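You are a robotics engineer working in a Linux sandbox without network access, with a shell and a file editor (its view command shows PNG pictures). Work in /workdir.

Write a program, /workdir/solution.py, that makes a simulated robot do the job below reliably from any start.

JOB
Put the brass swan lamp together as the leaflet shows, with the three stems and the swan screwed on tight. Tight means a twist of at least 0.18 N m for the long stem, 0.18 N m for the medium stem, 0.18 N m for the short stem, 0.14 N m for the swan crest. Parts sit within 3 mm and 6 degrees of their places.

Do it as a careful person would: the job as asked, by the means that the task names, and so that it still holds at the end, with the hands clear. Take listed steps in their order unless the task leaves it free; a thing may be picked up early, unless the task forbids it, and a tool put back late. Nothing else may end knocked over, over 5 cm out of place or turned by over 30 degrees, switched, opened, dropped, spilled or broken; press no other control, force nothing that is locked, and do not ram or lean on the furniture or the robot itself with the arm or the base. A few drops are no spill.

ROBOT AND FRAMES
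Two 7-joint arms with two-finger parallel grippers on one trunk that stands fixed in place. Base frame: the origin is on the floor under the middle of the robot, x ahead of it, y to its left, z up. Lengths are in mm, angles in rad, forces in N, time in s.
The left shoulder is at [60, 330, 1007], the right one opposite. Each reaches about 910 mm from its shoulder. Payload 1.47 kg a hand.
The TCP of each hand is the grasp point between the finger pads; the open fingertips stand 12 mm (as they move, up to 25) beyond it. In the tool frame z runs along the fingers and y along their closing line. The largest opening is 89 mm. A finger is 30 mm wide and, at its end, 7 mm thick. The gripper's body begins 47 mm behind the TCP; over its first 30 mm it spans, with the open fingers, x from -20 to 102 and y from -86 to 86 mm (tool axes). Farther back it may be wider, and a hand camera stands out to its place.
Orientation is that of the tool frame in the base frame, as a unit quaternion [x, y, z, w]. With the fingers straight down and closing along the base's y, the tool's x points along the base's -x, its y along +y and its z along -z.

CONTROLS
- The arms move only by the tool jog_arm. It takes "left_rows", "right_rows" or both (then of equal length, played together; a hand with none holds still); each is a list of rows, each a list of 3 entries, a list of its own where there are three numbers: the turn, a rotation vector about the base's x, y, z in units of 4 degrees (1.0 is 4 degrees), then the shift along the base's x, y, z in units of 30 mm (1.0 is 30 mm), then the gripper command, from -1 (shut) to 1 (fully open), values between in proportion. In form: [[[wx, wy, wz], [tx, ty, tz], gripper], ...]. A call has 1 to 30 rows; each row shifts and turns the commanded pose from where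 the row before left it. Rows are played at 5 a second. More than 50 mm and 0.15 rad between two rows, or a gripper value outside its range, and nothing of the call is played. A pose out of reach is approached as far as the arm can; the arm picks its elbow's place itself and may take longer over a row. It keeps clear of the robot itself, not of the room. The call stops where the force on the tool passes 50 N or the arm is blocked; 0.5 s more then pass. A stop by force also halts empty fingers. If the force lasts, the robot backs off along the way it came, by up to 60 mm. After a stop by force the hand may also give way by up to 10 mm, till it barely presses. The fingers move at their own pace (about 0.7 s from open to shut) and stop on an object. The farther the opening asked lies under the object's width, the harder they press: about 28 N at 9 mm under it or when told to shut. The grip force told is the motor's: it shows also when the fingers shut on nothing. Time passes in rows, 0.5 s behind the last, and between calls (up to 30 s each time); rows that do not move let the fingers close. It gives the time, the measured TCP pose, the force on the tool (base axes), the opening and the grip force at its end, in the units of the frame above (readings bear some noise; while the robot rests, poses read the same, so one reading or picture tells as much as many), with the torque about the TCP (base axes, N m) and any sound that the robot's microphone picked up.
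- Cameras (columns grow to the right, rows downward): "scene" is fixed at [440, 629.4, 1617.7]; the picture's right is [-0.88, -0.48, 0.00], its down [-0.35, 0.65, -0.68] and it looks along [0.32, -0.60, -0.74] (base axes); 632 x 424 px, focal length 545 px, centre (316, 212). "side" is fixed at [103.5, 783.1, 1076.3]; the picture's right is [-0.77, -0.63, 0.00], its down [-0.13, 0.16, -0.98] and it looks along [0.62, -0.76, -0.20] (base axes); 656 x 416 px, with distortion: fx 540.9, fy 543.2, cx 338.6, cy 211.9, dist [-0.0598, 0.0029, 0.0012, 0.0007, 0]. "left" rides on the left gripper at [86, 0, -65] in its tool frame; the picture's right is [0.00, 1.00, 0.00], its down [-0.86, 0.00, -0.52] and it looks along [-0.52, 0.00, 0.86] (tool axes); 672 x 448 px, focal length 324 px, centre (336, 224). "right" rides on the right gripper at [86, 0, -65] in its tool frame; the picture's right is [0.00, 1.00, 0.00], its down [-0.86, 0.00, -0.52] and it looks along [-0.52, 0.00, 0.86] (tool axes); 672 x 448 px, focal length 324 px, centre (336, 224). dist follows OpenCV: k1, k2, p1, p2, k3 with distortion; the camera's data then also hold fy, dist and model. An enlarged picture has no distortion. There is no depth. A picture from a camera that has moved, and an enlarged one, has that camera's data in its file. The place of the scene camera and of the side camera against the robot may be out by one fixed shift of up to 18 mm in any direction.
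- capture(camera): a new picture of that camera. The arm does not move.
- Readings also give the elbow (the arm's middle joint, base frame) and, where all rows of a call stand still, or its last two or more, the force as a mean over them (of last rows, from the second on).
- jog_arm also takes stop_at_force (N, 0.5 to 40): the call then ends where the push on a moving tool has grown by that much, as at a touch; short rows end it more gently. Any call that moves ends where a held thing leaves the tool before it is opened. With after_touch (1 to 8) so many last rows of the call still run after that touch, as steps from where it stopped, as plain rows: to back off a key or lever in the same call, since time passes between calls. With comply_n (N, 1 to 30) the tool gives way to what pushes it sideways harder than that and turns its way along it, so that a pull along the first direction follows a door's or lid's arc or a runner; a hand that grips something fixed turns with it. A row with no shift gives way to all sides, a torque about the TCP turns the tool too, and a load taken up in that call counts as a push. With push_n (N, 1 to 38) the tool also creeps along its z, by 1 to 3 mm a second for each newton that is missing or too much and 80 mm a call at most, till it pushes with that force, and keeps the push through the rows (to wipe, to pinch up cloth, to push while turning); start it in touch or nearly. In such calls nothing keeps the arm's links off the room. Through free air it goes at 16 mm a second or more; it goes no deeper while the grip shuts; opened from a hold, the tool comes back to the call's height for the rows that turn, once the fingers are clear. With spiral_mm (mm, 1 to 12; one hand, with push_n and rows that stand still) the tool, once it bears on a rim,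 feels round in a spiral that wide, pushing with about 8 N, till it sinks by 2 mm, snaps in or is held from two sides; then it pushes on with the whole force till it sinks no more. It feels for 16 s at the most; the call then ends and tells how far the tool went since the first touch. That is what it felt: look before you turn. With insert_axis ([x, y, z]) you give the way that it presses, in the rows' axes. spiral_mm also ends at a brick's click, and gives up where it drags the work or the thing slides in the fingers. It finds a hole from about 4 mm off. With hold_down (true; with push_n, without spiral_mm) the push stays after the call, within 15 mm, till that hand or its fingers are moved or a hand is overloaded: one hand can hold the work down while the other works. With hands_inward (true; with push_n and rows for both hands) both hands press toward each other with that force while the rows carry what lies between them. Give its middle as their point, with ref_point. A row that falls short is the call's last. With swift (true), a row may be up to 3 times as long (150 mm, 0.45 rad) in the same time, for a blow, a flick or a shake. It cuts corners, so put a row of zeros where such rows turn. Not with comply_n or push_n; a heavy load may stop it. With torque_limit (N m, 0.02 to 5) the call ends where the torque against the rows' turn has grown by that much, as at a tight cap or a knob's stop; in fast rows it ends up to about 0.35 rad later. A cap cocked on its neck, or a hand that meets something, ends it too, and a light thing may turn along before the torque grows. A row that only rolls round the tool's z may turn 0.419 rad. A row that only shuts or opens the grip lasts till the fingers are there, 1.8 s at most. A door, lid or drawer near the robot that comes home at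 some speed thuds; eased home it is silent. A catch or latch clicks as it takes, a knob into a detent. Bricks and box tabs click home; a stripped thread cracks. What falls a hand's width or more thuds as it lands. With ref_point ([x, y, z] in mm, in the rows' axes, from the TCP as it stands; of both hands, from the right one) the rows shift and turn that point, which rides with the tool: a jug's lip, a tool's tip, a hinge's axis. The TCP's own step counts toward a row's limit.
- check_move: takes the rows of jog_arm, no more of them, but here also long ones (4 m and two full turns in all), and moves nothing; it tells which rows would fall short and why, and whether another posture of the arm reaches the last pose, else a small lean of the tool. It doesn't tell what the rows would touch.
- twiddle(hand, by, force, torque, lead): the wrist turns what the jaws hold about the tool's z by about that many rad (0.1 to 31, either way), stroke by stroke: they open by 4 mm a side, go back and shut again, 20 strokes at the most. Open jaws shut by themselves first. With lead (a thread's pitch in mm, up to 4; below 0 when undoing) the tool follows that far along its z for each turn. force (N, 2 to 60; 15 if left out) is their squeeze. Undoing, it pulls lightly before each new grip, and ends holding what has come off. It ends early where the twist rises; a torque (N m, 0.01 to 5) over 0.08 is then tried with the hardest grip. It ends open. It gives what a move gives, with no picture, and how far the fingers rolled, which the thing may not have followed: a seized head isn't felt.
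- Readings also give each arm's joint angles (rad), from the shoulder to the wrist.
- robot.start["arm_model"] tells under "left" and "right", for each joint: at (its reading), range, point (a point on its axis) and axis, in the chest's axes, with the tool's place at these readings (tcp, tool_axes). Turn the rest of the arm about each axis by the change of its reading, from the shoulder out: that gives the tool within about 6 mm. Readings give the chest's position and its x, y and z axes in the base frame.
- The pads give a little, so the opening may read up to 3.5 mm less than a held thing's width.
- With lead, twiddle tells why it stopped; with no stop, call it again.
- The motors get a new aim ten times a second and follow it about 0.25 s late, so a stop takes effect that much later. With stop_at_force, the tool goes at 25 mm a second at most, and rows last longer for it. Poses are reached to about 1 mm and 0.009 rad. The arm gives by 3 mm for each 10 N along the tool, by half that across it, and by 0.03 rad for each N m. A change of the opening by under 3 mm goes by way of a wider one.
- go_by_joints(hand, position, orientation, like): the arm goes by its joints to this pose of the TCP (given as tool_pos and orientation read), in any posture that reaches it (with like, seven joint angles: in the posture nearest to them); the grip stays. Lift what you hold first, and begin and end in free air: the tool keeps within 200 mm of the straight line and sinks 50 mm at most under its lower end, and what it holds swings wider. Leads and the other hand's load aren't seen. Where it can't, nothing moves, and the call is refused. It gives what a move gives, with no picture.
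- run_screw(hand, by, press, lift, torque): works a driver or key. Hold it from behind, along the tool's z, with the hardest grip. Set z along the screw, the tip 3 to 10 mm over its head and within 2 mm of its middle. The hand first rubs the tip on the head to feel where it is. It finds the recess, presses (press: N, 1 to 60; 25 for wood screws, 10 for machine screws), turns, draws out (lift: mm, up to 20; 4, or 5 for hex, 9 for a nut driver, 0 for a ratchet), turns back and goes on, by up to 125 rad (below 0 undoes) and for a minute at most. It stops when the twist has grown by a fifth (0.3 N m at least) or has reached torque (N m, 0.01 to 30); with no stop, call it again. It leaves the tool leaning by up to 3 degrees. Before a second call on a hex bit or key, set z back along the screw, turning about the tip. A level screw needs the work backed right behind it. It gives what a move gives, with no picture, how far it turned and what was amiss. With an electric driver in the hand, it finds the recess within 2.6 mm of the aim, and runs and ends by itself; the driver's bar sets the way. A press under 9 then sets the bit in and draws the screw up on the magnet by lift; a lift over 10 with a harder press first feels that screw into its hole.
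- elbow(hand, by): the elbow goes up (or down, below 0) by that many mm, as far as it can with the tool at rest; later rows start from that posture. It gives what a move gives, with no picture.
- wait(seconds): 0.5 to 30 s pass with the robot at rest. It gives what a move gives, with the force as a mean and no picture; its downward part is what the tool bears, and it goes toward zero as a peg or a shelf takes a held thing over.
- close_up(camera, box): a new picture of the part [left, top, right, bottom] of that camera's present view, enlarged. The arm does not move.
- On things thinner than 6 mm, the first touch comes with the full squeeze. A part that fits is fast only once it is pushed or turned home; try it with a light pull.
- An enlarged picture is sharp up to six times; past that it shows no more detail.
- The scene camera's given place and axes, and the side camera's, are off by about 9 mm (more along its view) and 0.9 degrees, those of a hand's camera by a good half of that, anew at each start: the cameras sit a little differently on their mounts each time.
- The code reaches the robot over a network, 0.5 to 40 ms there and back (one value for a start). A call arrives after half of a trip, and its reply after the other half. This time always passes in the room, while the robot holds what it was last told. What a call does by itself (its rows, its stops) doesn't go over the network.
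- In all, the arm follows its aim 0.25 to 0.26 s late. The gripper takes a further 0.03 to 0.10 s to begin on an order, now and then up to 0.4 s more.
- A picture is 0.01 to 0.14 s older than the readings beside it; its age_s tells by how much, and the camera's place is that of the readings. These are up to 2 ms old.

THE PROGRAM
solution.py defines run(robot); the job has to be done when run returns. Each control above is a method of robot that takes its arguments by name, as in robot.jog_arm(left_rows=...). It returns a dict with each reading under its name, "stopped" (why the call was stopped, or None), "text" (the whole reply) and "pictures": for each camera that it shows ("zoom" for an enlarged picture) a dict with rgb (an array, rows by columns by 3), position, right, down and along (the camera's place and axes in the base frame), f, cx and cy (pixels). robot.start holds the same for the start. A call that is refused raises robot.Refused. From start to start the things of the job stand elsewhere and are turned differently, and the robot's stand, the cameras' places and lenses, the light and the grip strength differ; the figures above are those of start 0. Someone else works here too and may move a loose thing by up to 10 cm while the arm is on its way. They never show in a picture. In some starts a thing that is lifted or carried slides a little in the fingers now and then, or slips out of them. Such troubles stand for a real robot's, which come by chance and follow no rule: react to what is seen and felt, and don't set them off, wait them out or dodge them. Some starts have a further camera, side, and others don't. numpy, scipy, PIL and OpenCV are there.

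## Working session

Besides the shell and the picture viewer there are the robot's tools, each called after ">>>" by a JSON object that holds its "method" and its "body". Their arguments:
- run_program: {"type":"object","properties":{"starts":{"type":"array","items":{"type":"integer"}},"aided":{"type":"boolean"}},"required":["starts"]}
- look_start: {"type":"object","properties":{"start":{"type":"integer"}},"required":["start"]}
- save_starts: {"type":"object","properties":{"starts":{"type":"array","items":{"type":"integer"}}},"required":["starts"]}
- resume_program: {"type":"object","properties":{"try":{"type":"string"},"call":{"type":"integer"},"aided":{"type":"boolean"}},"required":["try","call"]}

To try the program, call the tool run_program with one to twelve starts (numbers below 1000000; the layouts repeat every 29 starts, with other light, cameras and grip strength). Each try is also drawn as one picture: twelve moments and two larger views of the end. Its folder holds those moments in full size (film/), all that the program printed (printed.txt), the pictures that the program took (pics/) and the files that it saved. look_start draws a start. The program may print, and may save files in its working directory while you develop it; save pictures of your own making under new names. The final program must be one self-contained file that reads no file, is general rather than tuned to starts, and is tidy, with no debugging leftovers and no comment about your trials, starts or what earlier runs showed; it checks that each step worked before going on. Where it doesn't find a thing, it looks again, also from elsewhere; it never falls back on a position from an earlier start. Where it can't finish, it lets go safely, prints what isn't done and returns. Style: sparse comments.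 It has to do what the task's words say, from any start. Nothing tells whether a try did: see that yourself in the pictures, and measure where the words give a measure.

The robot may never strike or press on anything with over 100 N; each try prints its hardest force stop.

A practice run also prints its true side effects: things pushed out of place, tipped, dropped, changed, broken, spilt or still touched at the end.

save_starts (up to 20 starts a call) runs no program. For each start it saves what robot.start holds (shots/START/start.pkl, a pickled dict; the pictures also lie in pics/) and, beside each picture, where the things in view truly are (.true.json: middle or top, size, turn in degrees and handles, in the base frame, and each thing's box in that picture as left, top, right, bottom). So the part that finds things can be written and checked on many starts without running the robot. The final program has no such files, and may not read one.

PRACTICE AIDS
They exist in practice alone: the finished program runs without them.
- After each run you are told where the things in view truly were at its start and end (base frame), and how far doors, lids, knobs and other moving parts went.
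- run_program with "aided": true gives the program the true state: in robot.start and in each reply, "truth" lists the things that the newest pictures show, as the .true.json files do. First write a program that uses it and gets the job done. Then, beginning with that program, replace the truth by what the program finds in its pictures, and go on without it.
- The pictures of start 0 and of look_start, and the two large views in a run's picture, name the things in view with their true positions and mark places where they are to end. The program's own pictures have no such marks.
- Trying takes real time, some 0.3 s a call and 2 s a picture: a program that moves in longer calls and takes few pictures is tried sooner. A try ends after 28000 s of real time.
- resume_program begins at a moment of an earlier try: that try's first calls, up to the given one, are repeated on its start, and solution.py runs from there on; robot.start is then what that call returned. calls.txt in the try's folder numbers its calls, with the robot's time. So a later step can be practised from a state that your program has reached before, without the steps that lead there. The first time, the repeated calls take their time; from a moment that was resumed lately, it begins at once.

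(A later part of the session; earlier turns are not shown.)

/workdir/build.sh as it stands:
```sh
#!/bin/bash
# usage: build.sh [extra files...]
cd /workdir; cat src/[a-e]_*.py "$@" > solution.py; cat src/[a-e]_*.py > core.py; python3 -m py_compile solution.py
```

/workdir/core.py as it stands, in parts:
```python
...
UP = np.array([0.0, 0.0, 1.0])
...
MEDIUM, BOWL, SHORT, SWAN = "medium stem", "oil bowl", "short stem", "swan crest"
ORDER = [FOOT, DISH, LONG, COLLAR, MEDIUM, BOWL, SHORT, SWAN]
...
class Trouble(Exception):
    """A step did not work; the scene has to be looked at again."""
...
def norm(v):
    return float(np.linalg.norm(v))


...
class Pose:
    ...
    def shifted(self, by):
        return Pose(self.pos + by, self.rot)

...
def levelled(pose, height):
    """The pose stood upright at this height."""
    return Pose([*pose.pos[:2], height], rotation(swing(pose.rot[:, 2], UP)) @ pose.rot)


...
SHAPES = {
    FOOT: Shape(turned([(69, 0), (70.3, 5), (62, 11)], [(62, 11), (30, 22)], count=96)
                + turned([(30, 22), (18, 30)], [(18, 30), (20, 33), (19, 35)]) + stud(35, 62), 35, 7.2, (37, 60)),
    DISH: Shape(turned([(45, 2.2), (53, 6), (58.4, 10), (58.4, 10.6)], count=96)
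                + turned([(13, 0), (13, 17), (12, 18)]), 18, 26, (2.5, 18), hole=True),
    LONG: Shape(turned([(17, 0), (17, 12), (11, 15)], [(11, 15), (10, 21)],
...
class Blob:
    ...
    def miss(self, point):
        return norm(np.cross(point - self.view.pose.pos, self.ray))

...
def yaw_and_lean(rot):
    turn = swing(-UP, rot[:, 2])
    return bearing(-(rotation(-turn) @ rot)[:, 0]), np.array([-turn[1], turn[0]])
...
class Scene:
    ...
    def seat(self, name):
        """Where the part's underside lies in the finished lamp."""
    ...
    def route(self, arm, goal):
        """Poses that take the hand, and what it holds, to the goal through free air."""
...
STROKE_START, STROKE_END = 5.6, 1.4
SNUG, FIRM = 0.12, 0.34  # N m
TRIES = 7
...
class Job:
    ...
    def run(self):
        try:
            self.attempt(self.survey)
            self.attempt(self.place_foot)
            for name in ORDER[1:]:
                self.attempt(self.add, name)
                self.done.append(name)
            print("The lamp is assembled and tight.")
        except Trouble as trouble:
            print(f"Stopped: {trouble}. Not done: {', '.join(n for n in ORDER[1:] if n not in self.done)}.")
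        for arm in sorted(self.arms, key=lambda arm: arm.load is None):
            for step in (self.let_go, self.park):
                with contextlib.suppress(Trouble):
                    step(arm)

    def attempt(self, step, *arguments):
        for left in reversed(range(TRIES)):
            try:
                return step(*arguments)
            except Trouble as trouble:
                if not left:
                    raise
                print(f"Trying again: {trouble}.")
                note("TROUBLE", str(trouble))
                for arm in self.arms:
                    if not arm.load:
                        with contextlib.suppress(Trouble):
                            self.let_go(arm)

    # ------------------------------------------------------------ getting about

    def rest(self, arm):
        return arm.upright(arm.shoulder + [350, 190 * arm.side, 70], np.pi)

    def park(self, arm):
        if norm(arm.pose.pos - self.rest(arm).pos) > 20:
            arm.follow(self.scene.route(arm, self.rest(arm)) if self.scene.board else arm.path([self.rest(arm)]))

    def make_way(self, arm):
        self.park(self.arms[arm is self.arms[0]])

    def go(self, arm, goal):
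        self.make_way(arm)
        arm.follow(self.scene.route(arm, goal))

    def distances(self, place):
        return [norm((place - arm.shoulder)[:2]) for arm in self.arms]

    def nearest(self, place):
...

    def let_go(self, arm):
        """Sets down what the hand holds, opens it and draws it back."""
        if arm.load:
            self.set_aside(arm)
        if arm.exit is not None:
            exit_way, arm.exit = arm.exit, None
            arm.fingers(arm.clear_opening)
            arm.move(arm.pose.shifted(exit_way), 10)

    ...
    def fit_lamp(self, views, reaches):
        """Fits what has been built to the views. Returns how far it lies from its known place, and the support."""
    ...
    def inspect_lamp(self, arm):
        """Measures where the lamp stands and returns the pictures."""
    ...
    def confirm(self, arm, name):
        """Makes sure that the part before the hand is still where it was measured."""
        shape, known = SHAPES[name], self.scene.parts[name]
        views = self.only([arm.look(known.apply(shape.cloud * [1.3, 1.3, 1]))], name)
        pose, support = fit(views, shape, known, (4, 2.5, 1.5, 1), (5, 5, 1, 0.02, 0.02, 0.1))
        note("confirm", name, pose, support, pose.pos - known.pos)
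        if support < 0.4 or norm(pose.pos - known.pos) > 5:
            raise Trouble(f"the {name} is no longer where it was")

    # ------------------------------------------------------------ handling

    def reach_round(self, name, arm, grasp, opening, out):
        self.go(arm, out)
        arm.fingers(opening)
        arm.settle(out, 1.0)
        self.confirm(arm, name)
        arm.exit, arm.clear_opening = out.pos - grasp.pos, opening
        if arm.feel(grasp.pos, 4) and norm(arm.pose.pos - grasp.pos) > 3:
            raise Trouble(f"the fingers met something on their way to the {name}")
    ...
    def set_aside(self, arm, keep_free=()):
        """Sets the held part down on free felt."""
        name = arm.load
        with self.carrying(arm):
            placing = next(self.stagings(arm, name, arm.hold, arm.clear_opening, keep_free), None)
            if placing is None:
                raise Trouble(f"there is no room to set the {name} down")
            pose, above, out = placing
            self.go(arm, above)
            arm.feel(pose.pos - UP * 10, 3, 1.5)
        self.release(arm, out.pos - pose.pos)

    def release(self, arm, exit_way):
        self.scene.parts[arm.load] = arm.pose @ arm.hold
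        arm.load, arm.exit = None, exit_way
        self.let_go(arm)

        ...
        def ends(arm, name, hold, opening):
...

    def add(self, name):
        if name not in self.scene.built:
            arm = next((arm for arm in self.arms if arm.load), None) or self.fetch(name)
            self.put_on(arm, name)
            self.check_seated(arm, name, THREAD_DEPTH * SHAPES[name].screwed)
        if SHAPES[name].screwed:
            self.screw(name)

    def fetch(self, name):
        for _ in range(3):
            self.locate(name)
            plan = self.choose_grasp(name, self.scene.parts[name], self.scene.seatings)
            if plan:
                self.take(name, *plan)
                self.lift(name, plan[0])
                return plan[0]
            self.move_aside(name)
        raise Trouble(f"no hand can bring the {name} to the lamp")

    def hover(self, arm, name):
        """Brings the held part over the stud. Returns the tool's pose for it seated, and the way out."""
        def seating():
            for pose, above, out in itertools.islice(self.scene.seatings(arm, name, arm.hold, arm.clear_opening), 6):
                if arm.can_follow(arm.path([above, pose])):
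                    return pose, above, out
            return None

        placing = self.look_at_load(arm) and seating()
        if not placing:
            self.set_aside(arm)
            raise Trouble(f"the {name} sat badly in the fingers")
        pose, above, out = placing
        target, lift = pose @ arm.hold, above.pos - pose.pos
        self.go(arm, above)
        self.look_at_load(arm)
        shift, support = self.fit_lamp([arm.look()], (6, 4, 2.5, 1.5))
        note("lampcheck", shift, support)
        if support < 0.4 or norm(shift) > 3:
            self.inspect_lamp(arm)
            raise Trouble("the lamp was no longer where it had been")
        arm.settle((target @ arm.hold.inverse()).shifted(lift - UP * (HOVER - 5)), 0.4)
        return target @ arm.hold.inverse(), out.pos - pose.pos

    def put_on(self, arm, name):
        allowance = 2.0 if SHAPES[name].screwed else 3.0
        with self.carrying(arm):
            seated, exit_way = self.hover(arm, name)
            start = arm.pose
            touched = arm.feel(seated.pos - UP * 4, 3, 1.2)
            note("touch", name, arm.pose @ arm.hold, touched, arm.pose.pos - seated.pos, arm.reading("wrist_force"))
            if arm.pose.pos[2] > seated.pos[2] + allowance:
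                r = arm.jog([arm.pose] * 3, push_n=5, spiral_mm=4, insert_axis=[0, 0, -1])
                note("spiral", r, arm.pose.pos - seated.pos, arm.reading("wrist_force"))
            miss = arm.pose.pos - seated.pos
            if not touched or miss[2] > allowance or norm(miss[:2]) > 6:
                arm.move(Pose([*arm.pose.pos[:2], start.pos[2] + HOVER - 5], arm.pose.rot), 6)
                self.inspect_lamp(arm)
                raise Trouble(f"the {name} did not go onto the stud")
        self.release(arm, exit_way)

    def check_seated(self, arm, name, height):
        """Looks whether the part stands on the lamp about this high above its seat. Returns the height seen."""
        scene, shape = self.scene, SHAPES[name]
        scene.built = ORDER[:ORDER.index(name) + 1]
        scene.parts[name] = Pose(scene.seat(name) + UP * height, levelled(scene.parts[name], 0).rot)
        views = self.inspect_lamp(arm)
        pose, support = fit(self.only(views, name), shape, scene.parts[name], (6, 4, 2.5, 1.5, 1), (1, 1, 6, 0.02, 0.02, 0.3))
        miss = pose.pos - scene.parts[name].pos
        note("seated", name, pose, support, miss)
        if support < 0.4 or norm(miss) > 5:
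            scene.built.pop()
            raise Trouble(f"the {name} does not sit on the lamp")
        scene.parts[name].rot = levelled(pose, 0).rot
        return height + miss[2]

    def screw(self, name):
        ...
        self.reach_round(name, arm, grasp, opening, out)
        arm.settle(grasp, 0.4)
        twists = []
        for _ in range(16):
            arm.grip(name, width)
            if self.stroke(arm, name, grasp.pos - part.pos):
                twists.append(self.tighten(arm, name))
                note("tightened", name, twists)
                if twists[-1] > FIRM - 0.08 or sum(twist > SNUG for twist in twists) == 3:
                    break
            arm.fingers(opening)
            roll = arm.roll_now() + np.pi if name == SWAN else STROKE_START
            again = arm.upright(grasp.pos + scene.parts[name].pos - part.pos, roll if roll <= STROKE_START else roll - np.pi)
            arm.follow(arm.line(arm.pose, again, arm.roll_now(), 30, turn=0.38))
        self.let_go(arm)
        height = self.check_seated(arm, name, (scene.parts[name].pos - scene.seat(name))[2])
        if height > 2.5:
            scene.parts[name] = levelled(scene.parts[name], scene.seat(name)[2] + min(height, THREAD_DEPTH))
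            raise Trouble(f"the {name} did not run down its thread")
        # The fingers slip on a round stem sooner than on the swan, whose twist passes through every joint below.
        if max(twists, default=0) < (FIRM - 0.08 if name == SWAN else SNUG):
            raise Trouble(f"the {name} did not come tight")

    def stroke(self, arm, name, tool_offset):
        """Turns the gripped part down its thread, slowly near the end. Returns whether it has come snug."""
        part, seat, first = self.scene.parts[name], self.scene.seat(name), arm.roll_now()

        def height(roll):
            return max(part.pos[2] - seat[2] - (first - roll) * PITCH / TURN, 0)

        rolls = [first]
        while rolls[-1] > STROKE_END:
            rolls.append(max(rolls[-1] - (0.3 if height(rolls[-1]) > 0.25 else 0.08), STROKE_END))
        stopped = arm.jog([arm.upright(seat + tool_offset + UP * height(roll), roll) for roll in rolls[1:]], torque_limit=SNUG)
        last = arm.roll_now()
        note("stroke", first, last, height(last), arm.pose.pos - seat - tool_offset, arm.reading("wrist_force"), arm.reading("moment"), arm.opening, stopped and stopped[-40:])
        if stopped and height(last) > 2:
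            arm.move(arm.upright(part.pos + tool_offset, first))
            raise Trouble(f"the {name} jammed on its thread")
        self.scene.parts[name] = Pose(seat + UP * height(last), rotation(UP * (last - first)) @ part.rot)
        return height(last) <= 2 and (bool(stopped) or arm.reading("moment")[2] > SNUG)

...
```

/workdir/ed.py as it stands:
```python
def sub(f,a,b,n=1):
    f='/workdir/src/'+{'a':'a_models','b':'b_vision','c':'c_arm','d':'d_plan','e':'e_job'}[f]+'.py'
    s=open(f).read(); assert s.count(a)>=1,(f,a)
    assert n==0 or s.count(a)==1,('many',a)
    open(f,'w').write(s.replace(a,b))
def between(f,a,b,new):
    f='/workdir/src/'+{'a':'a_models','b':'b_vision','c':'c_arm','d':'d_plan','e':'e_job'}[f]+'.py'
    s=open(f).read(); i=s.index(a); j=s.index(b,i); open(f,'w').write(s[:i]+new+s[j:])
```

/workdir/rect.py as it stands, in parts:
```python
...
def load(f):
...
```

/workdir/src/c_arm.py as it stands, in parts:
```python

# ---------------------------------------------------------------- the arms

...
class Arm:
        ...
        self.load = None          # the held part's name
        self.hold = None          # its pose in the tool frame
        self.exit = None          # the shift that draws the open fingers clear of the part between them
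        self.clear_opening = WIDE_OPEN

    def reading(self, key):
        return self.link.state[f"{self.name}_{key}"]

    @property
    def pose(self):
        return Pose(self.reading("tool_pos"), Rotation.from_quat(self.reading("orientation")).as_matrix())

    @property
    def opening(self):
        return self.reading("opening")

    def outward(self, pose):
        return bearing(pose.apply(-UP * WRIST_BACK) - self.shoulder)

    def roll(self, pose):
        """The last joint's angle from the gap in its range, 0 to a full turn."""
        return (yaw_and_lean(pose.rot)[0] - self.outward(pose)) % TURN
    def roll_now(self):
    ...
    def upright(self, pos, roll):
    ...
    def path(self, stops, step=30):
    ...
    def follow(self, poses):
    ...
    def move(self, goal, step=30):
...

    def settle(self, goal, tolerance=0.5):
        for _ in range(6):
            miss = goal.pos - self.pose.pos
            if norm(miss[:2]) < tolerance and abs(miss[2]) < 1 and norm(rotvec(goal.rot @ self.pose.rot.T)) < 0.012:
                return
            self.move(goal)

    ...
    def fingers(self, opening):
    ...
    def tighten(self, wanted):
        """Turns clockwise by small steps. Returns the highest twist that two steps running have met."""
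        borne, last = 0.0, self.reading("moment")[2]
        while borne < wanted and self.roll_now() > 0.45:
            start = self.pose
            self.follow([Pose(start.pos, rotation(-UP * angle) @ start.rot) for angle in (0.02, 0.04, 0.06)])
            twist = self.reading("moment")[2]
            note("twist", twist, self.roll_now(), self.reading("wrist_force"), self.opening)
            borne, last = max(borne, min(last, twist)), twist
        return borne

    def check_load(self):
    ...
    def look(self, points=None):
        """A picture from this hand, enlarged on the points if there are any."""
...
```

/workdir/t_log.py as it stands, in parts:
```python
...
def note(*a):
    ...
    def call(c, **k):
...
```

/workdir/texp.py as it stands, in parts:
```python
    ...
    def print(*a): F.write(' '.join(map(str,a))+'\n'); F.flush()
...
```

```bash
cd /workdir && cat > tmp/sw.py <<'E'
import sys,pickle,numpy as np
from core import *
np.set_printoptions(precision=2,suppress=True,linewidth=220)
for d in sys.argv[2:]:
    st,L=pickle.load(open(f'runs/{d}/log.pkl','rb'))
    h=sys.argv[1]; m=st['arm_model'][h]
    if d==sys.argv[2]: print({k:m[k] for k in ('at','range')})
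    sh=np.add(st['chest position'],m['point'][0]); last=None
    for i,(c,k,r) in enumerate(L):
        if c=='jog_arm' and h+'_rows' in k:
            p=np.array(r[h+'_tool_pos']); J=np.array(r[h+'_joint angles'])
            if last is None or norm(p-last)>90:
                y,l=yaw_and_lean(Rotation.from_quat(r[h+'_orientation']).as_matrix())
                print(i+1,p.round(),round(y,1),l.round(1),J,(np.array(r[h+'_elbow'])-sh).round()); last=p
E
./py tmp/sw.py right 015_start0
```

```text
{'at': [1.44217, -0.41347, -0.86516, 2.08532, -0.3194, 1.34495, -2.44748], 'range': [[-3.05433, 3.05433], [-2.02458, 2.05949], [-3.05433, 3.05433], [-0.05236, 3.15905], [-3.05433, 3.05433], [-1.65806, 3.10669], [-3.05433, 3.05433]]}
1 [ 410. -509. 1076.] 2.8 [0. 0.] [ 0.34 -0.39 -0.67  2.02 -0.23  1.44  0.13] [-57. -56. 286.]
24 [ 560. -381. 1050.] -1.6 [ 0. -0.] [ 0.63  0.11 -0.77  1.71  0.07  1.35 -1.73] [ 78.  12. 286.]
26 [ 570. -260.  960.] -1.6 [0.4 0.2] [ 0.75 -0.1  -0.64  2.32  0.2   0.5  -1.63] [ 28. -16. 299.]
28 [ 560. -132. 1051.] -1.6 [ 0. -0.] [ 0.88  0.24 -0.58  1.55  0.13  1.39 -1.28] [ 94.  69. 276.]
30 [ 498.  -38. 1049.] -1.0 [ 0.1 -0.1] [ 1.05  0.12 -0.42  1.7  -0.12  1.28 -1.43] [ 60.  59. 286.]
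32 [ 562.   40. 1051.] -1.6 [-0. -0.] [ 0.87  0.61 -0.41  0.99  0.23  1.58 -1.04] [149. 145. 214.]
34 [ 620. -201. 1050.] -3.1 [-0. -0.] [ 0.82  0.45 -0.81  1.34  0.33  1.49  0.03] [137.  90. 246.]
36 [ 540. -100.  960.] 1.6 [-0.  -0.4] [ 1.43  0.69 -1.15  1.55  0.24  1.42  1.85] [ 76. 195. 209.]
38 [ 570. -207. 1049.] 1.6 [ 0. -0.] [ 1.26  0.35 -1.22  1.61  0.33  1.41  1.58] [ 81.  95. 272.]
40 [ 561. -381. 1048.] 1.6 [-0.  0.] [ 1.05  0.26 -1.3   1.7   0.26  1.39  1.27] [ 87.  54. 281.]
42 [ 590. -531. 1049.] 2.0 [0. 0.] [ 0.39  0.49 -1.04  1.39  0.43  1.49  0.52] [164.  20. 246.]
45 [561. -74. 919.] 2.1 [-0. -0.] [ 1.22  0.52 -0.91  1.71  0.44  1.14  1.27] [ 98. 148. 239.]
51 [ 409. -518. 1077.] 2.6 [ 0. -0.] [ 0.33 -0.38 -0.68  2.01 -0.23  1.44  0.22] [-57. -54. 287.]
131 [557. -67. 968.] -0.2 [ 0. -0.] [ 0.91  0.35 -0.5   1.64  0.17  1.2  -2.57] [109.  98. 258.]
184 [ 409. -520. 1076.] 2.6 [-0.  0.] [ 0.73 -0.56 -0.94  1.99 -0.44  1.52  0.41] [ -70. -115.  264.]
261 [ 555.  -68. 1035.] -0.2 [-0. -0.] [ 2.69 -0.74 -1.71  1.43 -0.73  1.59 -2.02] [204. -41. 212.]
319 [ 742. -215.  913.] -0.5 [ 0. -0.] [ 2.88 -1.24 -1.75  0.77 -1.22  1.68 -2.15] [284. -21.  88.]
330 [ 750. -220.  791.] -3.0 [ 0. -0.] [ 2.84 -1.36 -1.92  0.89 -1.19  1.45  0.38] [296. -38.  44.]
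337 [ 555.  -68. 1032.] -2.6 [-0.  0.] [ 2.67 -0.89 -1.54  1.43 -0.89  1.68  0.49] [229. -57. 186.]
359 [ 408. -113. 1267.] -1.1 [ 0.2 -0.3] [ 2.86 -0.54 -1.26  1.04 -1.    2.39 -1.05] [145.  10. 260.]
360 [ 497.  -30. 1129.] -1.1 [ 0.2 -0.3] [ 3.06 -0.69 -1.65  1.17 -1.01  2.04 -0.99] [191.  38. 223.]
362 [ 754. -252.  928.] -1.1 [ 0.1 -0.2] [ 2.84 -1.14 -1.87  0.91 -1.3   1.62 -1.53] [277. -33. 107.]
366 [ 758. -343.  927.] 1.7 [0.1 0.2] [ 2.55 -1.1  -1.94  0.98 -0.87  1.4   1.71] [ 251. -110.  117.]
371 [ 776. -303.  848.] 3.1 [ 0.1 -0. ] [ 2.68 -1.24 -1.95  0.98 -1.14  1.35  0.5 ] [276. -82.  81.]
382 [ 553.  -70. 1038.] -2.6 [0.1 0.1] [ 2.52 -0.81 -1.51  1.59 -0.86  1.5   0.52] [202. -78. 205.]
401 [ 521.   -7. 1115.] -1.1 [ 0.2 -0.3] [ 1.36  0.58 -1.    1.1   0.13  1.69 -1.59] [ 82. 171. 230.]
405 [ 588. -130. 1115.] 2.1 [-0.2  0.3] [ 0.86  0.68 -1.24  1.03  0.97  1.98  1.06] [168. 119. 217.]
443 [ 411. -520. 1078.] 2.6 [-0. -0.] [ 0.53 -0.44 -0.82  1.99 -0.32  1.46  0.3 ] [-59. -82. 280.]
```

```bash
cd /workdir && python3 - <<'E'
from ed import *
between('e',"    def rest(self, arm):","    def go(self",'''    def park(self, arm):
        rest = arm.upright(arm.shoulder + [490, 215 * arm.side, 90], np.pi)
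        if norm(arm.pose.pos - rest.pos) > 20:
            arm.follow(self.scene.route(arm, rest) if self.scene.board else arm.path([rest]))
        if arm.twisted:
            with contextlib.suppress(Trouble):
                arm.untwist()

    def make_way(self, arm):
        self.park(self.arms[arm is self.arms[0]])
        if arm.twisted:
            self.park(arm)

''')
sub('c',"""    def outward(self, pose):""","""    @property
    def twisted(self):
        \"\"\"Whether the shoulder has swung round backward, where its first joint soon ends.\"\"\"
        return abs(self.reading("joint angles")[0]) > 2.0

    def outward(self, pose):""")
sub('c',"""    def settle(self""","""    def untwist(self):
        note("untwist", self.name, self.reading("joint angles"))
        self.link.call("go_by_joints", hand=self.name, position=self.reading("tool_pos"),
                       orientation=self.reading("orientation"), like=[0, 0.4, 0, 1.5, 0, 1.4, 0])
        note("untwisted", self.reading("joint angles"))
        self.check_load()

    def settle(self""")
sub('c',"""        while borne < wanted and self.roll_now() > 0.45:
""","""        end = max(self.roll_now() - 1.2, 0.45)
        while borne < wanted and self.roll_now() > end:
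""")
sub('e',"for roll in rolls[1:]], torque","for roll in rolls], torque")
sub('e',"twists[-1] > FIRM - 0.08","twists[-1] > TIGHT")
sub('e',"(FIRM - 0.08 if name == SWAN else SNUG)","(TIGHT if name == SWAN else SNUG)")
sub('e',"SNUG, FIRM = 0.12, 0.34  # N m","SNUG, TIGHT, FIRM = 0.12, 0.24, 0.33  # N m: the thread's end is felt, the joint is surely tight, the twist aimed at")
sub('e','''        """Makes sure that the part before the hand is still where it was measured."""
''','''        """Makes sure that the part before the hand is still where it was measured."""
        if name in self.scene.built:
            return self.confirm_lamp(arm)
''')
sub('e','''    # ------------------------------------------------------------ handling
''','''    def confirm_lamp(self, arm):
        shift, support = self.fit_lamp([arm.look()], (6, 4, 2.5, 1.5))
        note("lampcheck", shift, support)
        if support < 0.4 or norm(shift) > 3:
            self.back_off(arm)
            self.inspect_lamp(arm)
            raise Trouble("the lamp was no longer where it had been")

    # ------------------------------------------------------------ handling
''')
between('e','''        shift, support = self.fit_lamp([arm.look()], (6, 4, 2.5, 1.5))
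        note("lampcheck", shift, support)
        if support < 0.4 or norm(shift) > 3:
            self.inspect_lamp(arm)''',"        arm.settle((target","        self.confirm_lamp(arm)\n")
between('e',"    def let_go(self","    # ---------",'''    def back_off(self, arm):
        """Opens the fingers and draws them clear of a part that stands by itself between them."""
        if arm.exit is not None and not arm.load:
            exit_way, arm.exit = arm.exit, None
            arm.fingers(arm.clear_opening)
            arm.move(arm.pose.shifted(exit_way), 10)

''')
sub('e',"""            for step in (self.let_go, self.park):
""","""            for step in [self.set_aside] * bool(arm.load) + [self.back_off, self.park]:
""")
sub('e',"""                    if not arm.load:
                        with contextlib.suppress(Trouble):
                            self.let_go(arm)
""","""                    with contextlib.suppress(Trouble):
                        self.back_off(arm)
""")
sub('e',"self.let_go(arm)","self.back_off(arm)",0)
between('e',"    def add(self","    def fetch(",'''    def add(self, name):
        if name not in self.scene.built:
            self.put_on(next((arm for arm in self.arms if arm.load), None) or self.fetch(name), name)
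        self.check_seated(name)
        if SHAPES[name].screwed:
            self.screw(name)

''')
sub('e','''        self.release(arm, exit_way)

    def check_seated(self, arm, name, height):
        """Looks whether the part stands on the lamp about this high above its seat. Returns the height seen."""
        scene, shape = self.scene, SHAPES[name]
        scene.built = ORDER[:ORDER.index(name) + 1]
        scene.parts[name] = Pose(scene.seat(name) + UP * height, levelled(scene.parts[name], 0).rot)
        views = self.inspect_lamp(arm)
''','''        self.scene.built.append(name)
        self.release(arm, Pose((seated @ arm.hold).pos, levelled(arm.pose @ arm.hold, 0).rot), exit_way)

    def check_seated(self, name):
        """Looks whether the part stands on the lamp. Returns its height above its seat."""
        scene, shape = self.scene, SHAPES[name]
        views = self.inspect_lamp(self.nearest(scene.seat(name)))
''')
sub('e',"return height + miss[2]","return (pose.pos - scene.seat(name))[2]")
sub('e',"self.check_seated(arm, name, (scene.parts[name].pos - scene.seat(name))[2])","self.check_seated(name)")
sub('e',"""    def release(self, arm, exit_way):
        self.scene.parts[arm.load] = arm.pose @ arm.hold
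""","""    def release(self, arm, pose, exit_way):
        self.scene.parts[arm.load] = pose
""")
sub('e',"self.release(arm, out.pos - pose.pos)","self.release(arm, arm.pose @ arm.hold, out.pos - pose.pos)")
E
./build.sh t_log.py
```

```text
(no output)
```

>>> {"method": "run_program", "body": {"starts": [1,3,4,14], "aided": true}}

```text
start 1: the program ran to its end; ended at 1196 s after 764 calls; force stops 0; side effects: lamp swan is still touched; picture: runs/016_start1/film.png
truly, at the start (base frame, mm): lamp foot middle [402.0, 132.0, 789.0], turned -99.0 degrees; drip dish middle [598.0, 273.0, 767.0], turned -91.0 degrees; lotus collar middle [465.0, 366.0, 764.0], turned -91.0 degrees; five-spout oil bowl middle [583.0, -97.0, 769.0], turned -91.0 degrees; long stem middle [532.0, -4.0, 806.0], turned -10.0 degrees; medium stem middle [467.0, 2.0, 801.0], turned 168.0 degrees; short stem middle [527.0, -318.0, 779.0], turned 101.0 degrees; swan crest middle [649.0, -226.0, 785.0], turned -57.0 degrees; green felt board middle [528.0, 94.0, 753.0], turned -91.0 degrees
truly, at the end (base frame, mm): lamp foot middle [401.0, 133.0, 789.0], turned -102.0 degrees; drip dish middle [402.0, 133.0, 802.0], turned -83.0 degrees; lotus collar middle [402.0, 133.0, 892.0], turned -130.0 degrees; five-spout oil bowl middle [396.0, 133.0, 964.0], turned -81.0 degrees; long stem middle [401.0, 133.0, 859.0], turned -56.0 degrees; medium stem middle [401.0, 133.0, 941.0], turned 144.0 degrees; short stem middle [401.0, 133.0, 996.0], turned 118.0 degrees; swan crest middle [545.0, -547.0, 1098.0], turned -20.0 degrees
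Trying again: the lamp cannot be made out.
Trying again: the swan crest sat badly in the fingers.
Trying again: the lamp cannot be made out.
Trying again: there is no room to set the swan crest down.
Trying again: there is no room to set the swan crest down.
Trying again: there is no room to set the swan crest down.
Stopped: there is no room to set the swan crest down. Not done: swan crest.

start 3: the program ran to its end; ended at 873 s after 547 calls; force stops 0; side effects: none; picture: runs/016_start3/film.png
truly, at the start (base frame, mm): lamp foot middle [664.0, -59.0, 789.0], turned -117.0 degrees; drip dish middle [644.0, 110.0, 767.0], turned -90.0 degrees; lotus collar middle [509.0, 199.0, 764.0], turned -90.0 degrees; five-spout oil bowl middle [642.0, -260.0, 769.0], turned -90.0 degrees; long stem middle [583.0, 205.0, 806.0], turned -156.0 degrees; medium stem middle [557.0, -365.0, 801.0], turned 116.0 degrees; short stem middle [500.0, -92.0, 779.0], turned -132.0 degrees; swan crest middle [621.0, -460.0, 785.0], turned 88.0 degrees; green felt board middle [581.0, -71.0, 753.0], turned -90.0 degrees
truly, at the end (base frame, mm): lamp foot middle [545.0, -3.0, 789.0], turned -112.0 degrees; drip dish middle [546.0, -2.0, 802.0], turned -91.0 degrees; lotus collar middle [545.0, -3.0, 892.0], turned -108.0 degrees; five-spout oil bowl middle [541.0, -5.0, 964.0], turned -69.0 degrees; long stem middle [545.0, -3.0, 859.0], turned 162.0 degrees; medium stem middle [545.0, -3.0, 941.0], turned 137.0 degrees; short stem middle [468.0, -130.0, 779.0], turned -150.0 degrees; swan crest middle [621.0, -460.0, 785.0], turned 88.0 degrees
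Trying again: the long stem jammed on its thread.
Trying again: the right arm fell short.
Trying again: the left arm fell short.
Trying again: the oil bowl slipped out of the fingers.
Trying again: the oil bowl slipped out of the fingers.
Trying again: the short stem slipped out of the fingers.
Trying again: the left arm has no free way.
Trying again: the left arm has no free way.
Trying again: the left arm has no free way.
Trying again: the left arm has no free way.
Trying again: the left arm has no free way.
Stopped: the left arm has no free way. Not done: short stem, swan crest.

start 4: the program ran to its end; ended at 1121 s after 704 calls; force stops 0; side effects: none; picture: runs/016_start4/film.png
truly, at the start (base frame, mm): lamp foot middle [655.0, 26.0, 789.0], turned -19.0 degrees; drip dish middle [631.0, 199.0, 767.0], turned -91.0 degrees; lotus collar middle [497.0, 292.0, 764.0], turned -91.0 degrees; five-spout oil bowl middle [618.0, -171.0, 769.0], turned -91.0 degrees; long stem middle [671.0, 291.0, 806.0], turned 108.0 degrees; medium stem middle [449.0, 102.0, 801.0], turned 41.0 degrees; short stem middle [423.0, -315.0, 779.0], turned -7.0 degrees; swan crest middle [410.0, -241.0, 785.0], turned -97.0 degrees; green felt board middle [562.0, 20.0, 753.0], turned -91.0 degrees
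truly, at the end (base frame, mm): lamp foot middle [570.0, 36.0, 789.0], turned -19.0 degrees; drip dish middle [570.0, 36.0, 802.0], turned -151.0 degrees; lotus collar middle [570.0, 36.0, 892.0], turned -125.0 degrees; five-spout oil bowl middle [565.0, 35.0, 964.0], turned -76.0 degrees; long stem middle [570.0, 36.0, 859.0], turned 63.0 degrees; medium stem middle [570.0, 36.0, 941.0], turned -6.0 degrees; short stem middle [570.0, 36.0, 996.0], turned 66.0 degrees; swan crest middle [569.0, 37.0, 1036.0], turned -50.0 degrees
Trying again: the long stem jammed on its thread.
Trying again: the short stem jammed on its thread.
Trying again: the left arm fell short.
Trying again: the swan crest sat badly in the fingers.
Trying again: the left arm fell short.
The lamp is assembled and tight.

start 14: the program ran to its end; ended at 115 s after 71 calls; force stops 0; side effects: none; picture: runs/016_start14/film.png
truly, at the start (base frame, mm): lamp foot middle [491.0, 113.0, 789.0], turned 33.0 degrees; drip dish middle [600.0, 304.0, 767.0], turned -89.0 degrees; lotus collar middle [464.0, 392.0, 764.0], turned -89.0 degrees; five-spout oil bowl middle [599.0, -66.0, 769.0], turned -89.0 degrees; long stem middle [675.0, 183.0, 806.0], turned 24.0 degrees; medium stem middle [658.0, 56.0, 801.0], turned 94.0 degrees; short stem middle [336.0, -87.0, 752.0], turned 89.0 degrees; swan crest middle [329.0, -142.0, 748.0], turned 80.0 degrees; green felt board middle [537.0, 123.0, 753.0], turned -89.0 degrees
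truly, at the end (base frame, mm): lamp foot middle [491.0, 113.0, 789.0], turned 33.0 degrees; drip dish middle [600.0, 304.0, 767.0], turned -89.0 degrees; lotus collar middle [464.0, 392.0, 764.0], turned -89.0 degrees; five-spout oil bowl middle [599.0, -66.0, 769.0], turned -89.0 degrees; long stem middle [675.0, 183.0, 806.0], turned 24.0 degrees; medium stem middle [658.0, 56.0, 801.0], turned 94.0 degrees; short stem middle [336.0, -87.0, 752.0], turned 89.0 degrees; swan crest middle [329.0, -142.0, 748.0], turned 80.0 degrees
Trying again: the left arm fell short.
Trying again: the left arm fell short.
Trying again: the left arm fell short.
Trying again: the left arm fell short.
Trying again: the left arm fell short.
Trying again: the left arm fell short.
Stopped: the left arm fell short. Not done: drip dish, long stem, lotus collar, medium stem, oil bowl, short stem, swan crest.
```

```bash
cd /workdir; cat > tr.sh <<'E'
#!/bin/bash
# tr.sh RUN [before] : notes before each trouble
grep -v -E "\] twist" runs/$1/notes.txt | grep -B${2:-3} -E "TROUBLE|SOUND|Traceback|untwist " | cut -c1-${3:-210} | head -${4:-60}
E
chmod +x tr.sh; ./tr.sh 016_start1 5; echo =====; ./tr.sh 016_start4 3; echo ====; ./py lg.py 016_start14 50 58 j
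```

```text
[583] touch swan crest <[ 402.02  134.85 1017.24] tilt 0.2 yaw 60> True [0.8  0.53 2.37] (1.40, 2.30, 0.20) ERR [2.36 3.34 3.  ] tilt 0 yaw 61.0
[584] spiral stopped in row 3 (right hand): it sank and bears again, or is held from two sides; the commanded pose is now the measured one [0.9  0.73 2.37] (-0.50, -0.40, 0.70)
[591] lamp lamp foot <[400.5  133.34 758.86] tilt 0.0 yaw 0> 0.39 right 2 [-0.72 -0.86 -0.  ] ERR [-0.5   0.34  0.86] tilt 0 yaw -102.0
[609] lamp lamp foot <[400.26 134.02 758.86] tilt 0.0 yaw 0> 0.42 right 2 [ 1.04  1.82 -0.  ] ERR [-0.74  1.02  0.86] tilt 0 yaw -102.0
[627] lamp lamp foot <[400.8  134.48 758.86] tilt 0.0 yaw 0> 0.40 right 2 [-0.43  4.29  0.  ] ERR [-0.2   1.48  0.86] tilt 0 yaw -102.0
[636] TROUBLE the lamp cannot be made out
[637] inhand swan crest <[ 552.11 -545.8  1069.18] tilt 2.7 yaw -5> 0.93 [-0.22 -0.08  2.5 ] [ -0.36   1.42 -15.  ] 26.60 ERR [1.61 0.6  1.95] tilt 2 yaw -5.0
[651] TROUBLE the swan crest sat badly in the fingers
--
[681] touch swan crest <[ 398.94  132.78 1021.13] tilt 0.5 yaw 75> True [-0.09  0.63  6.28] (0.10, -0.30, -1.00) ERR [1.33 4.51 2.9 ] tilt 1 yaw 75.0
[682] spiral stopped in row 3 (right hand): it sank and bears again, or is held from two sides; the commanded pose is now the measured one [2.61 3.63 2.28] (-0.10, -1.00, 1.30)
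[689] lamp lamp foot <[400.75 133.4  758.86] tilt 0.0 yaw 0> 0.36 right 2 [ 1.53  1.2  -0.  ] ERR [-0.25  0.4   0.86] tilt 0 yaw -102.0
[707] lamp lamp foot <[400.1  133.84 758.86] tilt 0.0 yaw 0> 0.40 right 2 [-1.12  3.65 -0.  ] ERR [-0.9   0.84  0.86] tilt 0 yaw -102.0
[725] lamp lamp foot <[400.38 134.03 758.86] tilt 0.0 yaw 0> 0.33 right 2 [-2.84 -2.17  0.  ] ERR [-0.62  1.03  0.86] tilt 0 yaw -102.0
[734] TROUBLE the lamp cannot be made out
[735] inhand swan crest <[ 548.19 -547.48 1073.72] tilt 1.8 yaw -20> 0.94 [-1.84 -0.4   1.08] [ 0.26  0.66 -3.61] 26.90 ERR [ 3.   -0.68  2.49] tilt 2 yaw -20.0
[741] TROUBLE there is no room to set the swan crest down
[742] inhand swan crest <[ 547.88 -547.41 1073.13] tilt 2.3 yaw -20> 0.95 [-0.32 -0.31  0.58] [-0.06  0.51 -0.07] 26.90 ERR [ 2.48 -0.48  1.9 ] tilt 2 yaw -20.0
[748] TROUBLE there is no room to set the swan crest down
[749] inhand swan crest <[ 547.78 -547.42 1072.99] tilt 2.4 yaw -20> 0.94 [-0.09 -0.26  0.14] [-0.07  0.13  0.08] 26.90 ERR [ 2.34 -0.44  1.76] tilt 2 yaw -20.0
[755] TROUBLE there is no room to set the swan crest down
=====
[147] stroke 5.61 1.39 4.16 [-0.62 -0.95  4.73] (-3.90, -0.30, 5.20) (0.06, 0.03, 0.04) 29.20 None
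[151] stroke 5.61 1.39 3.32 [-0.92 -1.75  1.63] (-6.30, -2.70, -0.70) (0.01, -0.12, 0.03) 29.60 None
[155] stroke 5.60 5.56 3.31 [-0.52  0.05  4.03] (-0.60, 0.30, -0.10) (0.01, -0.06, 0.07) 29.50 e commanded pose is now the measured one
[156] TROUBLE the long stem jammed on its thread
--
[460] lampcheck [-0.09 -1.67 -0.  ] 0.96
[464] stroke 5.60 1.39 4.16 [-1.21 -2.51  4.47] (-3.80, -3.70, 1.80) (0.00, 0.07, 0.02) 25.70 None
[468] stroke 5.61 5.60 4.16 [-1.01 -0.81  3.87] (-2.70, 0.90, 0.00) (0.07, -0.03, 0.03) 25.30 e commanded pose is now the measured one
[469] TROUBLE the short stem jammed on its thread
--
[490] stroke 5.59 1.39 3.33 [-1.16 -1.77  3.37] (-3.60, -1.80, 1.20) (0.00, 0.04, 0.06) 25.10 None
[494] stroke 5.60 1.40 2.49 [-1.26 -1.97  1.77] (-6.70, -2.60, 0.90) (0.04, 0.16, 0.04) 26.00 None
[498] stroke 5.60 1.40 1.66 [-1.26 -2.67  2.77] (-9.50, -3.90, 4.00) (-0.09, 0.18, 0.01) 25.60 None
[500] TROUBLE the left arm fell short
--
[577] confirm swan crest <[ 411.33 -243.01  758.4 ] tilt 0.6 yaw -97> 0.92 [ 0.67 -0.43  0.18] ERR [ 0.31 -2.46  0.17] tilt 0 yaw -97.0
[578] gripped 26.80 (-0.30, -0.70, 0.00) [ 0.35  0.77 -1.24]
[580] inhand swan crest <[ 410.42 -246.63  780.06] tilt 0.2 yaw -101> 0.21 [ 4.3  -0.42  4.45] [-0.19 -0.23  3.51] 14.70 ERR [-0.69 -8.4  21.83] tilt 0 yaw -98.0
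[585] TROUBLE the swan crest sat badly in the fingers
--
[654] stroke 4.54 1.40 2.21 [-3.24 -4.65  2.56] (-8.30, -1.00, 2.60) (0.02, 0.05, 0.04) 14.90 None
[658] stroke 4.53 1.40 1.58 [-3.74 -4.65  0.66] (-2.90, -4.30, -0.40) (-0.14, -0.01, 0.01) 15.20 None
[662] stroke 4.54 1.40 0.96 [-3.54 -4.35  2.16] (-7.10, -4.20, 2.10) (-0.15, 0.05, 0.02) 14.80 None
[664] TROUBLE the left arm fell short
====
50 jog_arm l n=5 d=[ 58.3 -81.8  -1.3] w=[-0.14  0.13  0.51] g=-0.91 {} -> [550.7, -24.2, 1050.4] yaw 1.48 [0.02 0.02] F[0.8, -0.1, -0.9] o3.6  J[3.075, -0.923, -1.653, 1.101, -0.979, 1.796, -0.59] E[299.5, 294.6, 1179.1] | time: 81.4
51 jog_arm l n=20 d=[ -0.8 569.   46.8] w=[-0.04 -0.    2.07] g=-0.91 {} -> [549.8, 542.5, 1094.7] yaw -2.74 [0. 0.] F[-0.2, -1.0, 0.1] o3.6  J[1.735, -0.768, -1.492, 1.374, -0.789, 1.763, 0.485] E[143.8, 518.0, 1222.5] | time: 85.9
52 jog_arm l n=17 d=[  10.2 -162.5  -44.7] w=[ 0.    0.01 -1.98] g=-0.91 {} -> [560.7, 380.6, 1052.3] yaw 1.58 [0.01 0.01] F[0.0, 0.1, 0.0] o3.6  J[1.923, -1.028, -1.243, 1.625, -0.998, 1.819, -0.991] E[188.3, 541.7, 1171.8] | time: 89.9
53 capture l
54 jog_arm l n=4 d=[   9.3 -120.6  -92.3] w=[-0.2  -0.4  -0.01] g=-0.91 {} -> [570.8, 260.1, 960.0] yaw 1.57 [ 0.4 -0.2] F[-0.1, 0.2, 0.8] o3.6  J[1.791, -1.283, -1.281, 2.201, -1.363, 1.222, -0.644] E[169.0, 588.5, 1106.8] | time: 91.2
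55 capture l
56 jog_arm l n=4 d=[ -10.8 -130.1   90. ] w=[0.2 0.4 0. ] g=-0.91 {} -> [561.4, 131.5, 1046.5] yaw 1.57 [ 0. -0.] F[-0.1, 0.4, -0.4] o3.6  J[2.503, -0.937, -1.412, 1.484, -0.941, 1.751, -0.611] E[275.6, 423.7, 1187.9] | time: 92.6
57 capture l
58 jog_arm l n=5 d=[-61.4 -91.5   3.5] w=[ 0.14 -0.12 -0.52] g=-0.91 {} -> [497.6, 37.6, 1052.5] yaw 1.05 [0.15 0.1 ] F[-0.5, 0.3, 0.5] o3.6  J[2.669, -0.88, -1.361, 1.609, -1.04, 1.752, -0.862] E[278.4, 385.6, 1200.2] | time: 94.3
```

```bash
cd /workdir && for s in 1 4; do grep -E "calibrate|\] lamp|located|touch|grasp|confirm" runs/016_start$s/notes.txt | sed -E 's/<[^>]*>//; s/ tilt [0-9]+ yaw.*//; s/ +/ /g' | sed -E 's/(grasp [a-z]+ [a-z]+ [a-z]+).*/\1/; s/\((lamp|short|long|medium|lotus|drip|oil|swan)[a-z ,]*\)//' | cut -c1-170 | head -72 > tmp/n$s.txt; done; cat tmp/n1.txt; echo; grep -E "calibrate|\] lamp" tmp/n4.txt
```

```text
[42] calibrate True  0.71 (([ 4.11 0.65 -6.74], [ 0.13 0.13 -0.04]), ([-0.54 6.66 -0.32], [ 0.72 -0.48 0.08]))
[42] calibrate False  0.70 (([ 4.09 0.65 -6.65], [ 0.13 0.13 -0.05]), ([-0.58 6.7 -0.25], [ 0.72 -0.47 0.1 ]))
[52] located lamp foot ERR [-0.58 -0.17 0.86]
[58] located drip dish ERR [-1.03 -0.01 0.86]
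[59] grasp drip dish left
[64] confirm drip dish 1.00 [-0.52 0.48 0.41] ERR [-1.49 0.44 1.27]
[66] confirm drip dish 1.00 [-0.05 0.91 0.53] ERR [-1.06 0.87 1.39]
[74] lampcheck [0.67 0.43 0. ] 1.00
[77] touch drip dish True [0.2 0.27 1.07] (-0.10, -0.50, -2.30) ERR [-0.32 0.23 1.93]
[88] lamp lamp foot 0.84 left 2 [0.28 0.46 0. ] ERR [-0.3 0.3 0.86]
[97] located long stem ERR [-0.33 0.33 0.79]
[100] grasp long stem left
[105] confirm long stem 0.95 [-0.01 0.91 0.16] ERR [-0.56 1.34 0.95]
[107] confirm long stem 0.92 [0.27 0.7 0.34] ERR [-0.3 1.24 1.13]
[115] lampcheck [0.21 0.48 0. ] 0.97
[122] touch long stem True [ 0.06 -0.46 1.45] (2.60, -1.70, -5.60) ERR [-0.22 -0.17 2.32]
[133] lamp lamp foot 0.77 left 2 [ 0.07 0.4 -0. ] ERR [-0.22 0.69 0.86]
[137] lampcheck [-0.18 -0.54 0. ] 0.99
[205] lamp lamp foot 0.88 left 2 [-0.69 0.44 -0. ] ERR [0.09 0.13 0.86]
[211] located lotus collar ERR [-0.44 0.89 0.84]
[212] grasp lotus collar left
[217] confirm lotus collar 0.99 [-0.27 0.14 0.24] ERR [-0.67 1.03 1.08]
[219] confirm lotus collar 1.00 [-0.66 -0.24 0.36] ERR [-1.07 0.64 1.21]
[227] lampcheck [ 0.1 0.47 -0. ] 0.95
[234] touch lotus collar True [ 0.28 -0.26 19.93] (-0.40, -0.60, -0.90) ERR [-0.68 0.86 0.79]
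[244] lamp lamp foot 0.89 left 2 [ 0.22 -0.58 0. ] ERR [ 0.3 -0.45 0.86]
[250] located medium stem ERR [-1.39 0.18 0.81]
[251] grasp medium stem left
[255] confirm medium stem 1.00 [0.32 0.71 0.1 ] ERR [-1.17 1.02 0.9 ]
[257] confirm medium stem 0.98 [0.05 0.85 0.02] ERR [-1.37 0.99 0.83]
[265] lampcheck [0.05 0.69 0. ] 0.91
[269] touch medium stem True [ 0.4 -0.35 3.42] (0.00, -0.10, -1.90) ERR [-0.31 0.19 1.29]
[279] lamp lamp foot 0.82 left 2 [-0.09 0.39 0. ] ERR [ 0.22 -0.06 0.86]
[285] lampcheck [-0.27 -0.34 0. ] 0.95
[349] lamp lamp foot 0.89 left 2 [-0.15 -0.04 -0. ] ERR [ 0.07 -0.11 0.86]
[357] located oil bowl ERR [ 8.4 -2.88 0.76]
[358] grasp oil bowl right
[363] confirm oil bowl 0.99 [-0.72 -0.51 0.46] ERR [ 7.69 -3.41 1.22]
[365] confirm oil bowl 0.99 [-0.39 -0.61 0.42] ERR [ 7.99 -3.51 1.18]
[373] lampcheck [ 0.33 -0.46 0. ] 0.97
[380] touch oil bowl True [-0.43 0.73 30.57] (0.40, 0.20, -2.00) ERR [ 8.43 -0.74 0.37]
[391] lamp lamp foot 0.52 left 2 [-0.04 0.76 0. ] ERR [0.03 0.66 0.86]
[400] located short stem ERR [-0.05 -0.1 1.3 ]
[401] grasp short stem right
[406] confirm short stem 1.00 [-0.63 0.4 -0.1 ] ERR [-0.72 0.32 1.2 ]
[408] confirm short stem 1.00 [-0.4 0.95 0.06] ERR [-0.62 0.87 1.36]
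[417] lampcheck [-0.43 -0.84 0. ] 0.77
[420] touch short stem True [-0.05 0.06 2.92] (0.40, -0.80, 1.00) ERR [-0.08 -0.42 1.28]
[431] lamp lamp foot 0.77 left 2 [-0.17 -0.05 0. ] ERR [-0.15 0.6 0.86]
[437] lampcheck [-0.38 -0.78 -0. ] 0.99
[551] lamp lamp foot 0.47 left 2 [ 0.37 0.59 -0. ] ERR [0.22 1.2 0.86]
[560] located swan crest ERR [ 0.91 -1.32 0.55]
[561] grasp swan crest right
[569] confirm swan crest 0.99 [-0.34 -0.16 0.41] ERR [ 0.31 -1.61 0.96]
[571] confirm swan crest 0.99 [-0.01 0.21 0.75] ERR [ 0.68 -0.74 1.3 ]
[580] lampcheck [ 0.03 -0.72 0. ] 0.59
[583] touch swan crest True [0.8 0.53 2.37] (1.40, 2.30, 0.20) ERR [2.36 3.34 3. ]
[591] lamp lamp foot 0.39 right 2 [-0.72 -0.86 -0. ] ERR [-0.5 0.34 0.86]
[609] lamp lamp foot 0.42 right 2 [ 1.04 1.82 -0. ] ERR [-0.74 1.02 0.86]
[627] lamp lamp foot 0.40 right 2 [-0.43 4.29 0. ] ERR [-0.2 1.48 0.86]
[659] located swan crest ERR [1.07 1.13 0.61]
[663] grasp swan crest right
[667] confirm swan crest 0.98 [ 0.03 -0.59 0.35] ERR [1.16 0.52 0.96]
[669] confirm swan crest 0.87 [ 0.02 -0.28 0.7 ] ERR [0.72 0.75 1.32]
[677] lampcheck [1.65 1.15 0. ] 0.58
[681] touch swan crest True [-0.09 0.63 6.28] (0.10, -0.30, -1.00) ERR [1.33 4.51 2.9 ]
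[689] lamp lamp foot 0.36 right 2 [ 1.53 1.2 -0. ] ERR [-0.25 0.4 0.86]
[707] lamp lamp foot 0.40 right 2 [-1.12 3.65 -0. ] ERR [-0.9 0.84 0.86]
[725] lamp lamp foot 0.33 right 2 [-2.84 -2.17 0. ] ERR [-0.62 1.03 0.86]

[42] calibrate True  0.85 (([-1.13 -0.08 -2.68], [-0.56 0.39 0.2 ]), ([ 3.48 0.1 -1.02], [-0.33 -0.29 -0.06]))
[42] calibrate False  0.84 (([-1.11 -0.08 -2.68], [-0.56 0.38 0.2 ]), ([ 3.53 0.09 -1.01], [-0.33 -0.3 -0.05]))
[56] lampcheck [-0.16 0.6 -0. ] 0.99
[58] lampcheck [ 0.02 0.57 -0. ] 0.98
[91] lampcheck [-0.25 0.34 -0. ] 1.00
[103] lamp lamp foot 0.94 left 2 [ 0.32 0.25 -0. ] ERR [0.36 1.19 0.27]
[124] lampcheck [-0.38 0.06 -0. ] 0.83
[136] lamp lamp foot 0.96 left 2 [-0.25 0.46 -0. ] ERR [1.12 0.65 0.27]
[141] lampcheck [-0.41 -0.63 -0. ] 0.88
[165] lamp lamp foot 0.90 left 2 [ 0.18 -0.18 -0. ] ERR [0.3 0.47 0.27]
[171] lampcheck [-0.09 -0.26 -0. ] 0.95
[230] lamp lamp foot 0.92 left 2 [ 0.24 0.32 -0. ] ERR [0.54 0.79 0.27]
[252] lampcheck [-0.17 0.4 -0. ] 0.88
[269] lamp lamp foot 0.84 left 2 [0.08 0.36 0. ] ERR [0.62 1.15 0.27]
[293] lampcheck [-0.33 -0.24 0. ] 0.95
[309] lamp lamp foot 0.95 left 2 [-0.06 -0.63 -0. ] ERR [0.55 0.52 0.27]
[315] lampcheck [-0.03 -0.19 -0. ] 0.92
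[375] lamp lamp foot 0.87 left 2 [0.48 0.58 0. ] ERR [0.03 1.1 0.27]
[399] lampcheck [-0.26 -0.48 0. ] 0.93
[414] lamp lamp foot 0.86 left 2 [ 0.11 -0.01 0. ] ERR [0.14 1.09 0.27]
[442] lampcheck [-0.67 0.21 -0. ] 0.89
[455] lamp lamp foot 0.82 left 2 [ 0.17 1.11 -0. ] ERR [0.31 2.21 0.27]
[460] lampcheck [-0.09 -1.67 -0. ] 0.96
[478] lamp lamp foot 0.82 left 2 [ 0.15 -0.64 0. ] ERR [0.46 1.57 0.27]
[484] lampcheck [-0.49 -0.95 -0. ] 0.95
[509] lamp lamp foot 0.77 left 2 [ 0.41 -0.03 0. ] ERR [0.87 0.54 0.27]
[515] lampcheck [-0.07 -0.55 -0. ] 0.95
[557] lamp lamp foot 0.69 left 2 [0.51 0.37 0. ] ERR [1.38 0.91 0.27]
[611] lampcheck [-0.74 -0.24 -0. ] 0.68
[629] lamp lamp foot 0.70 left 2 [-0.44 -0.35 0. ] ERR [0.94 0.55 0.27]
```

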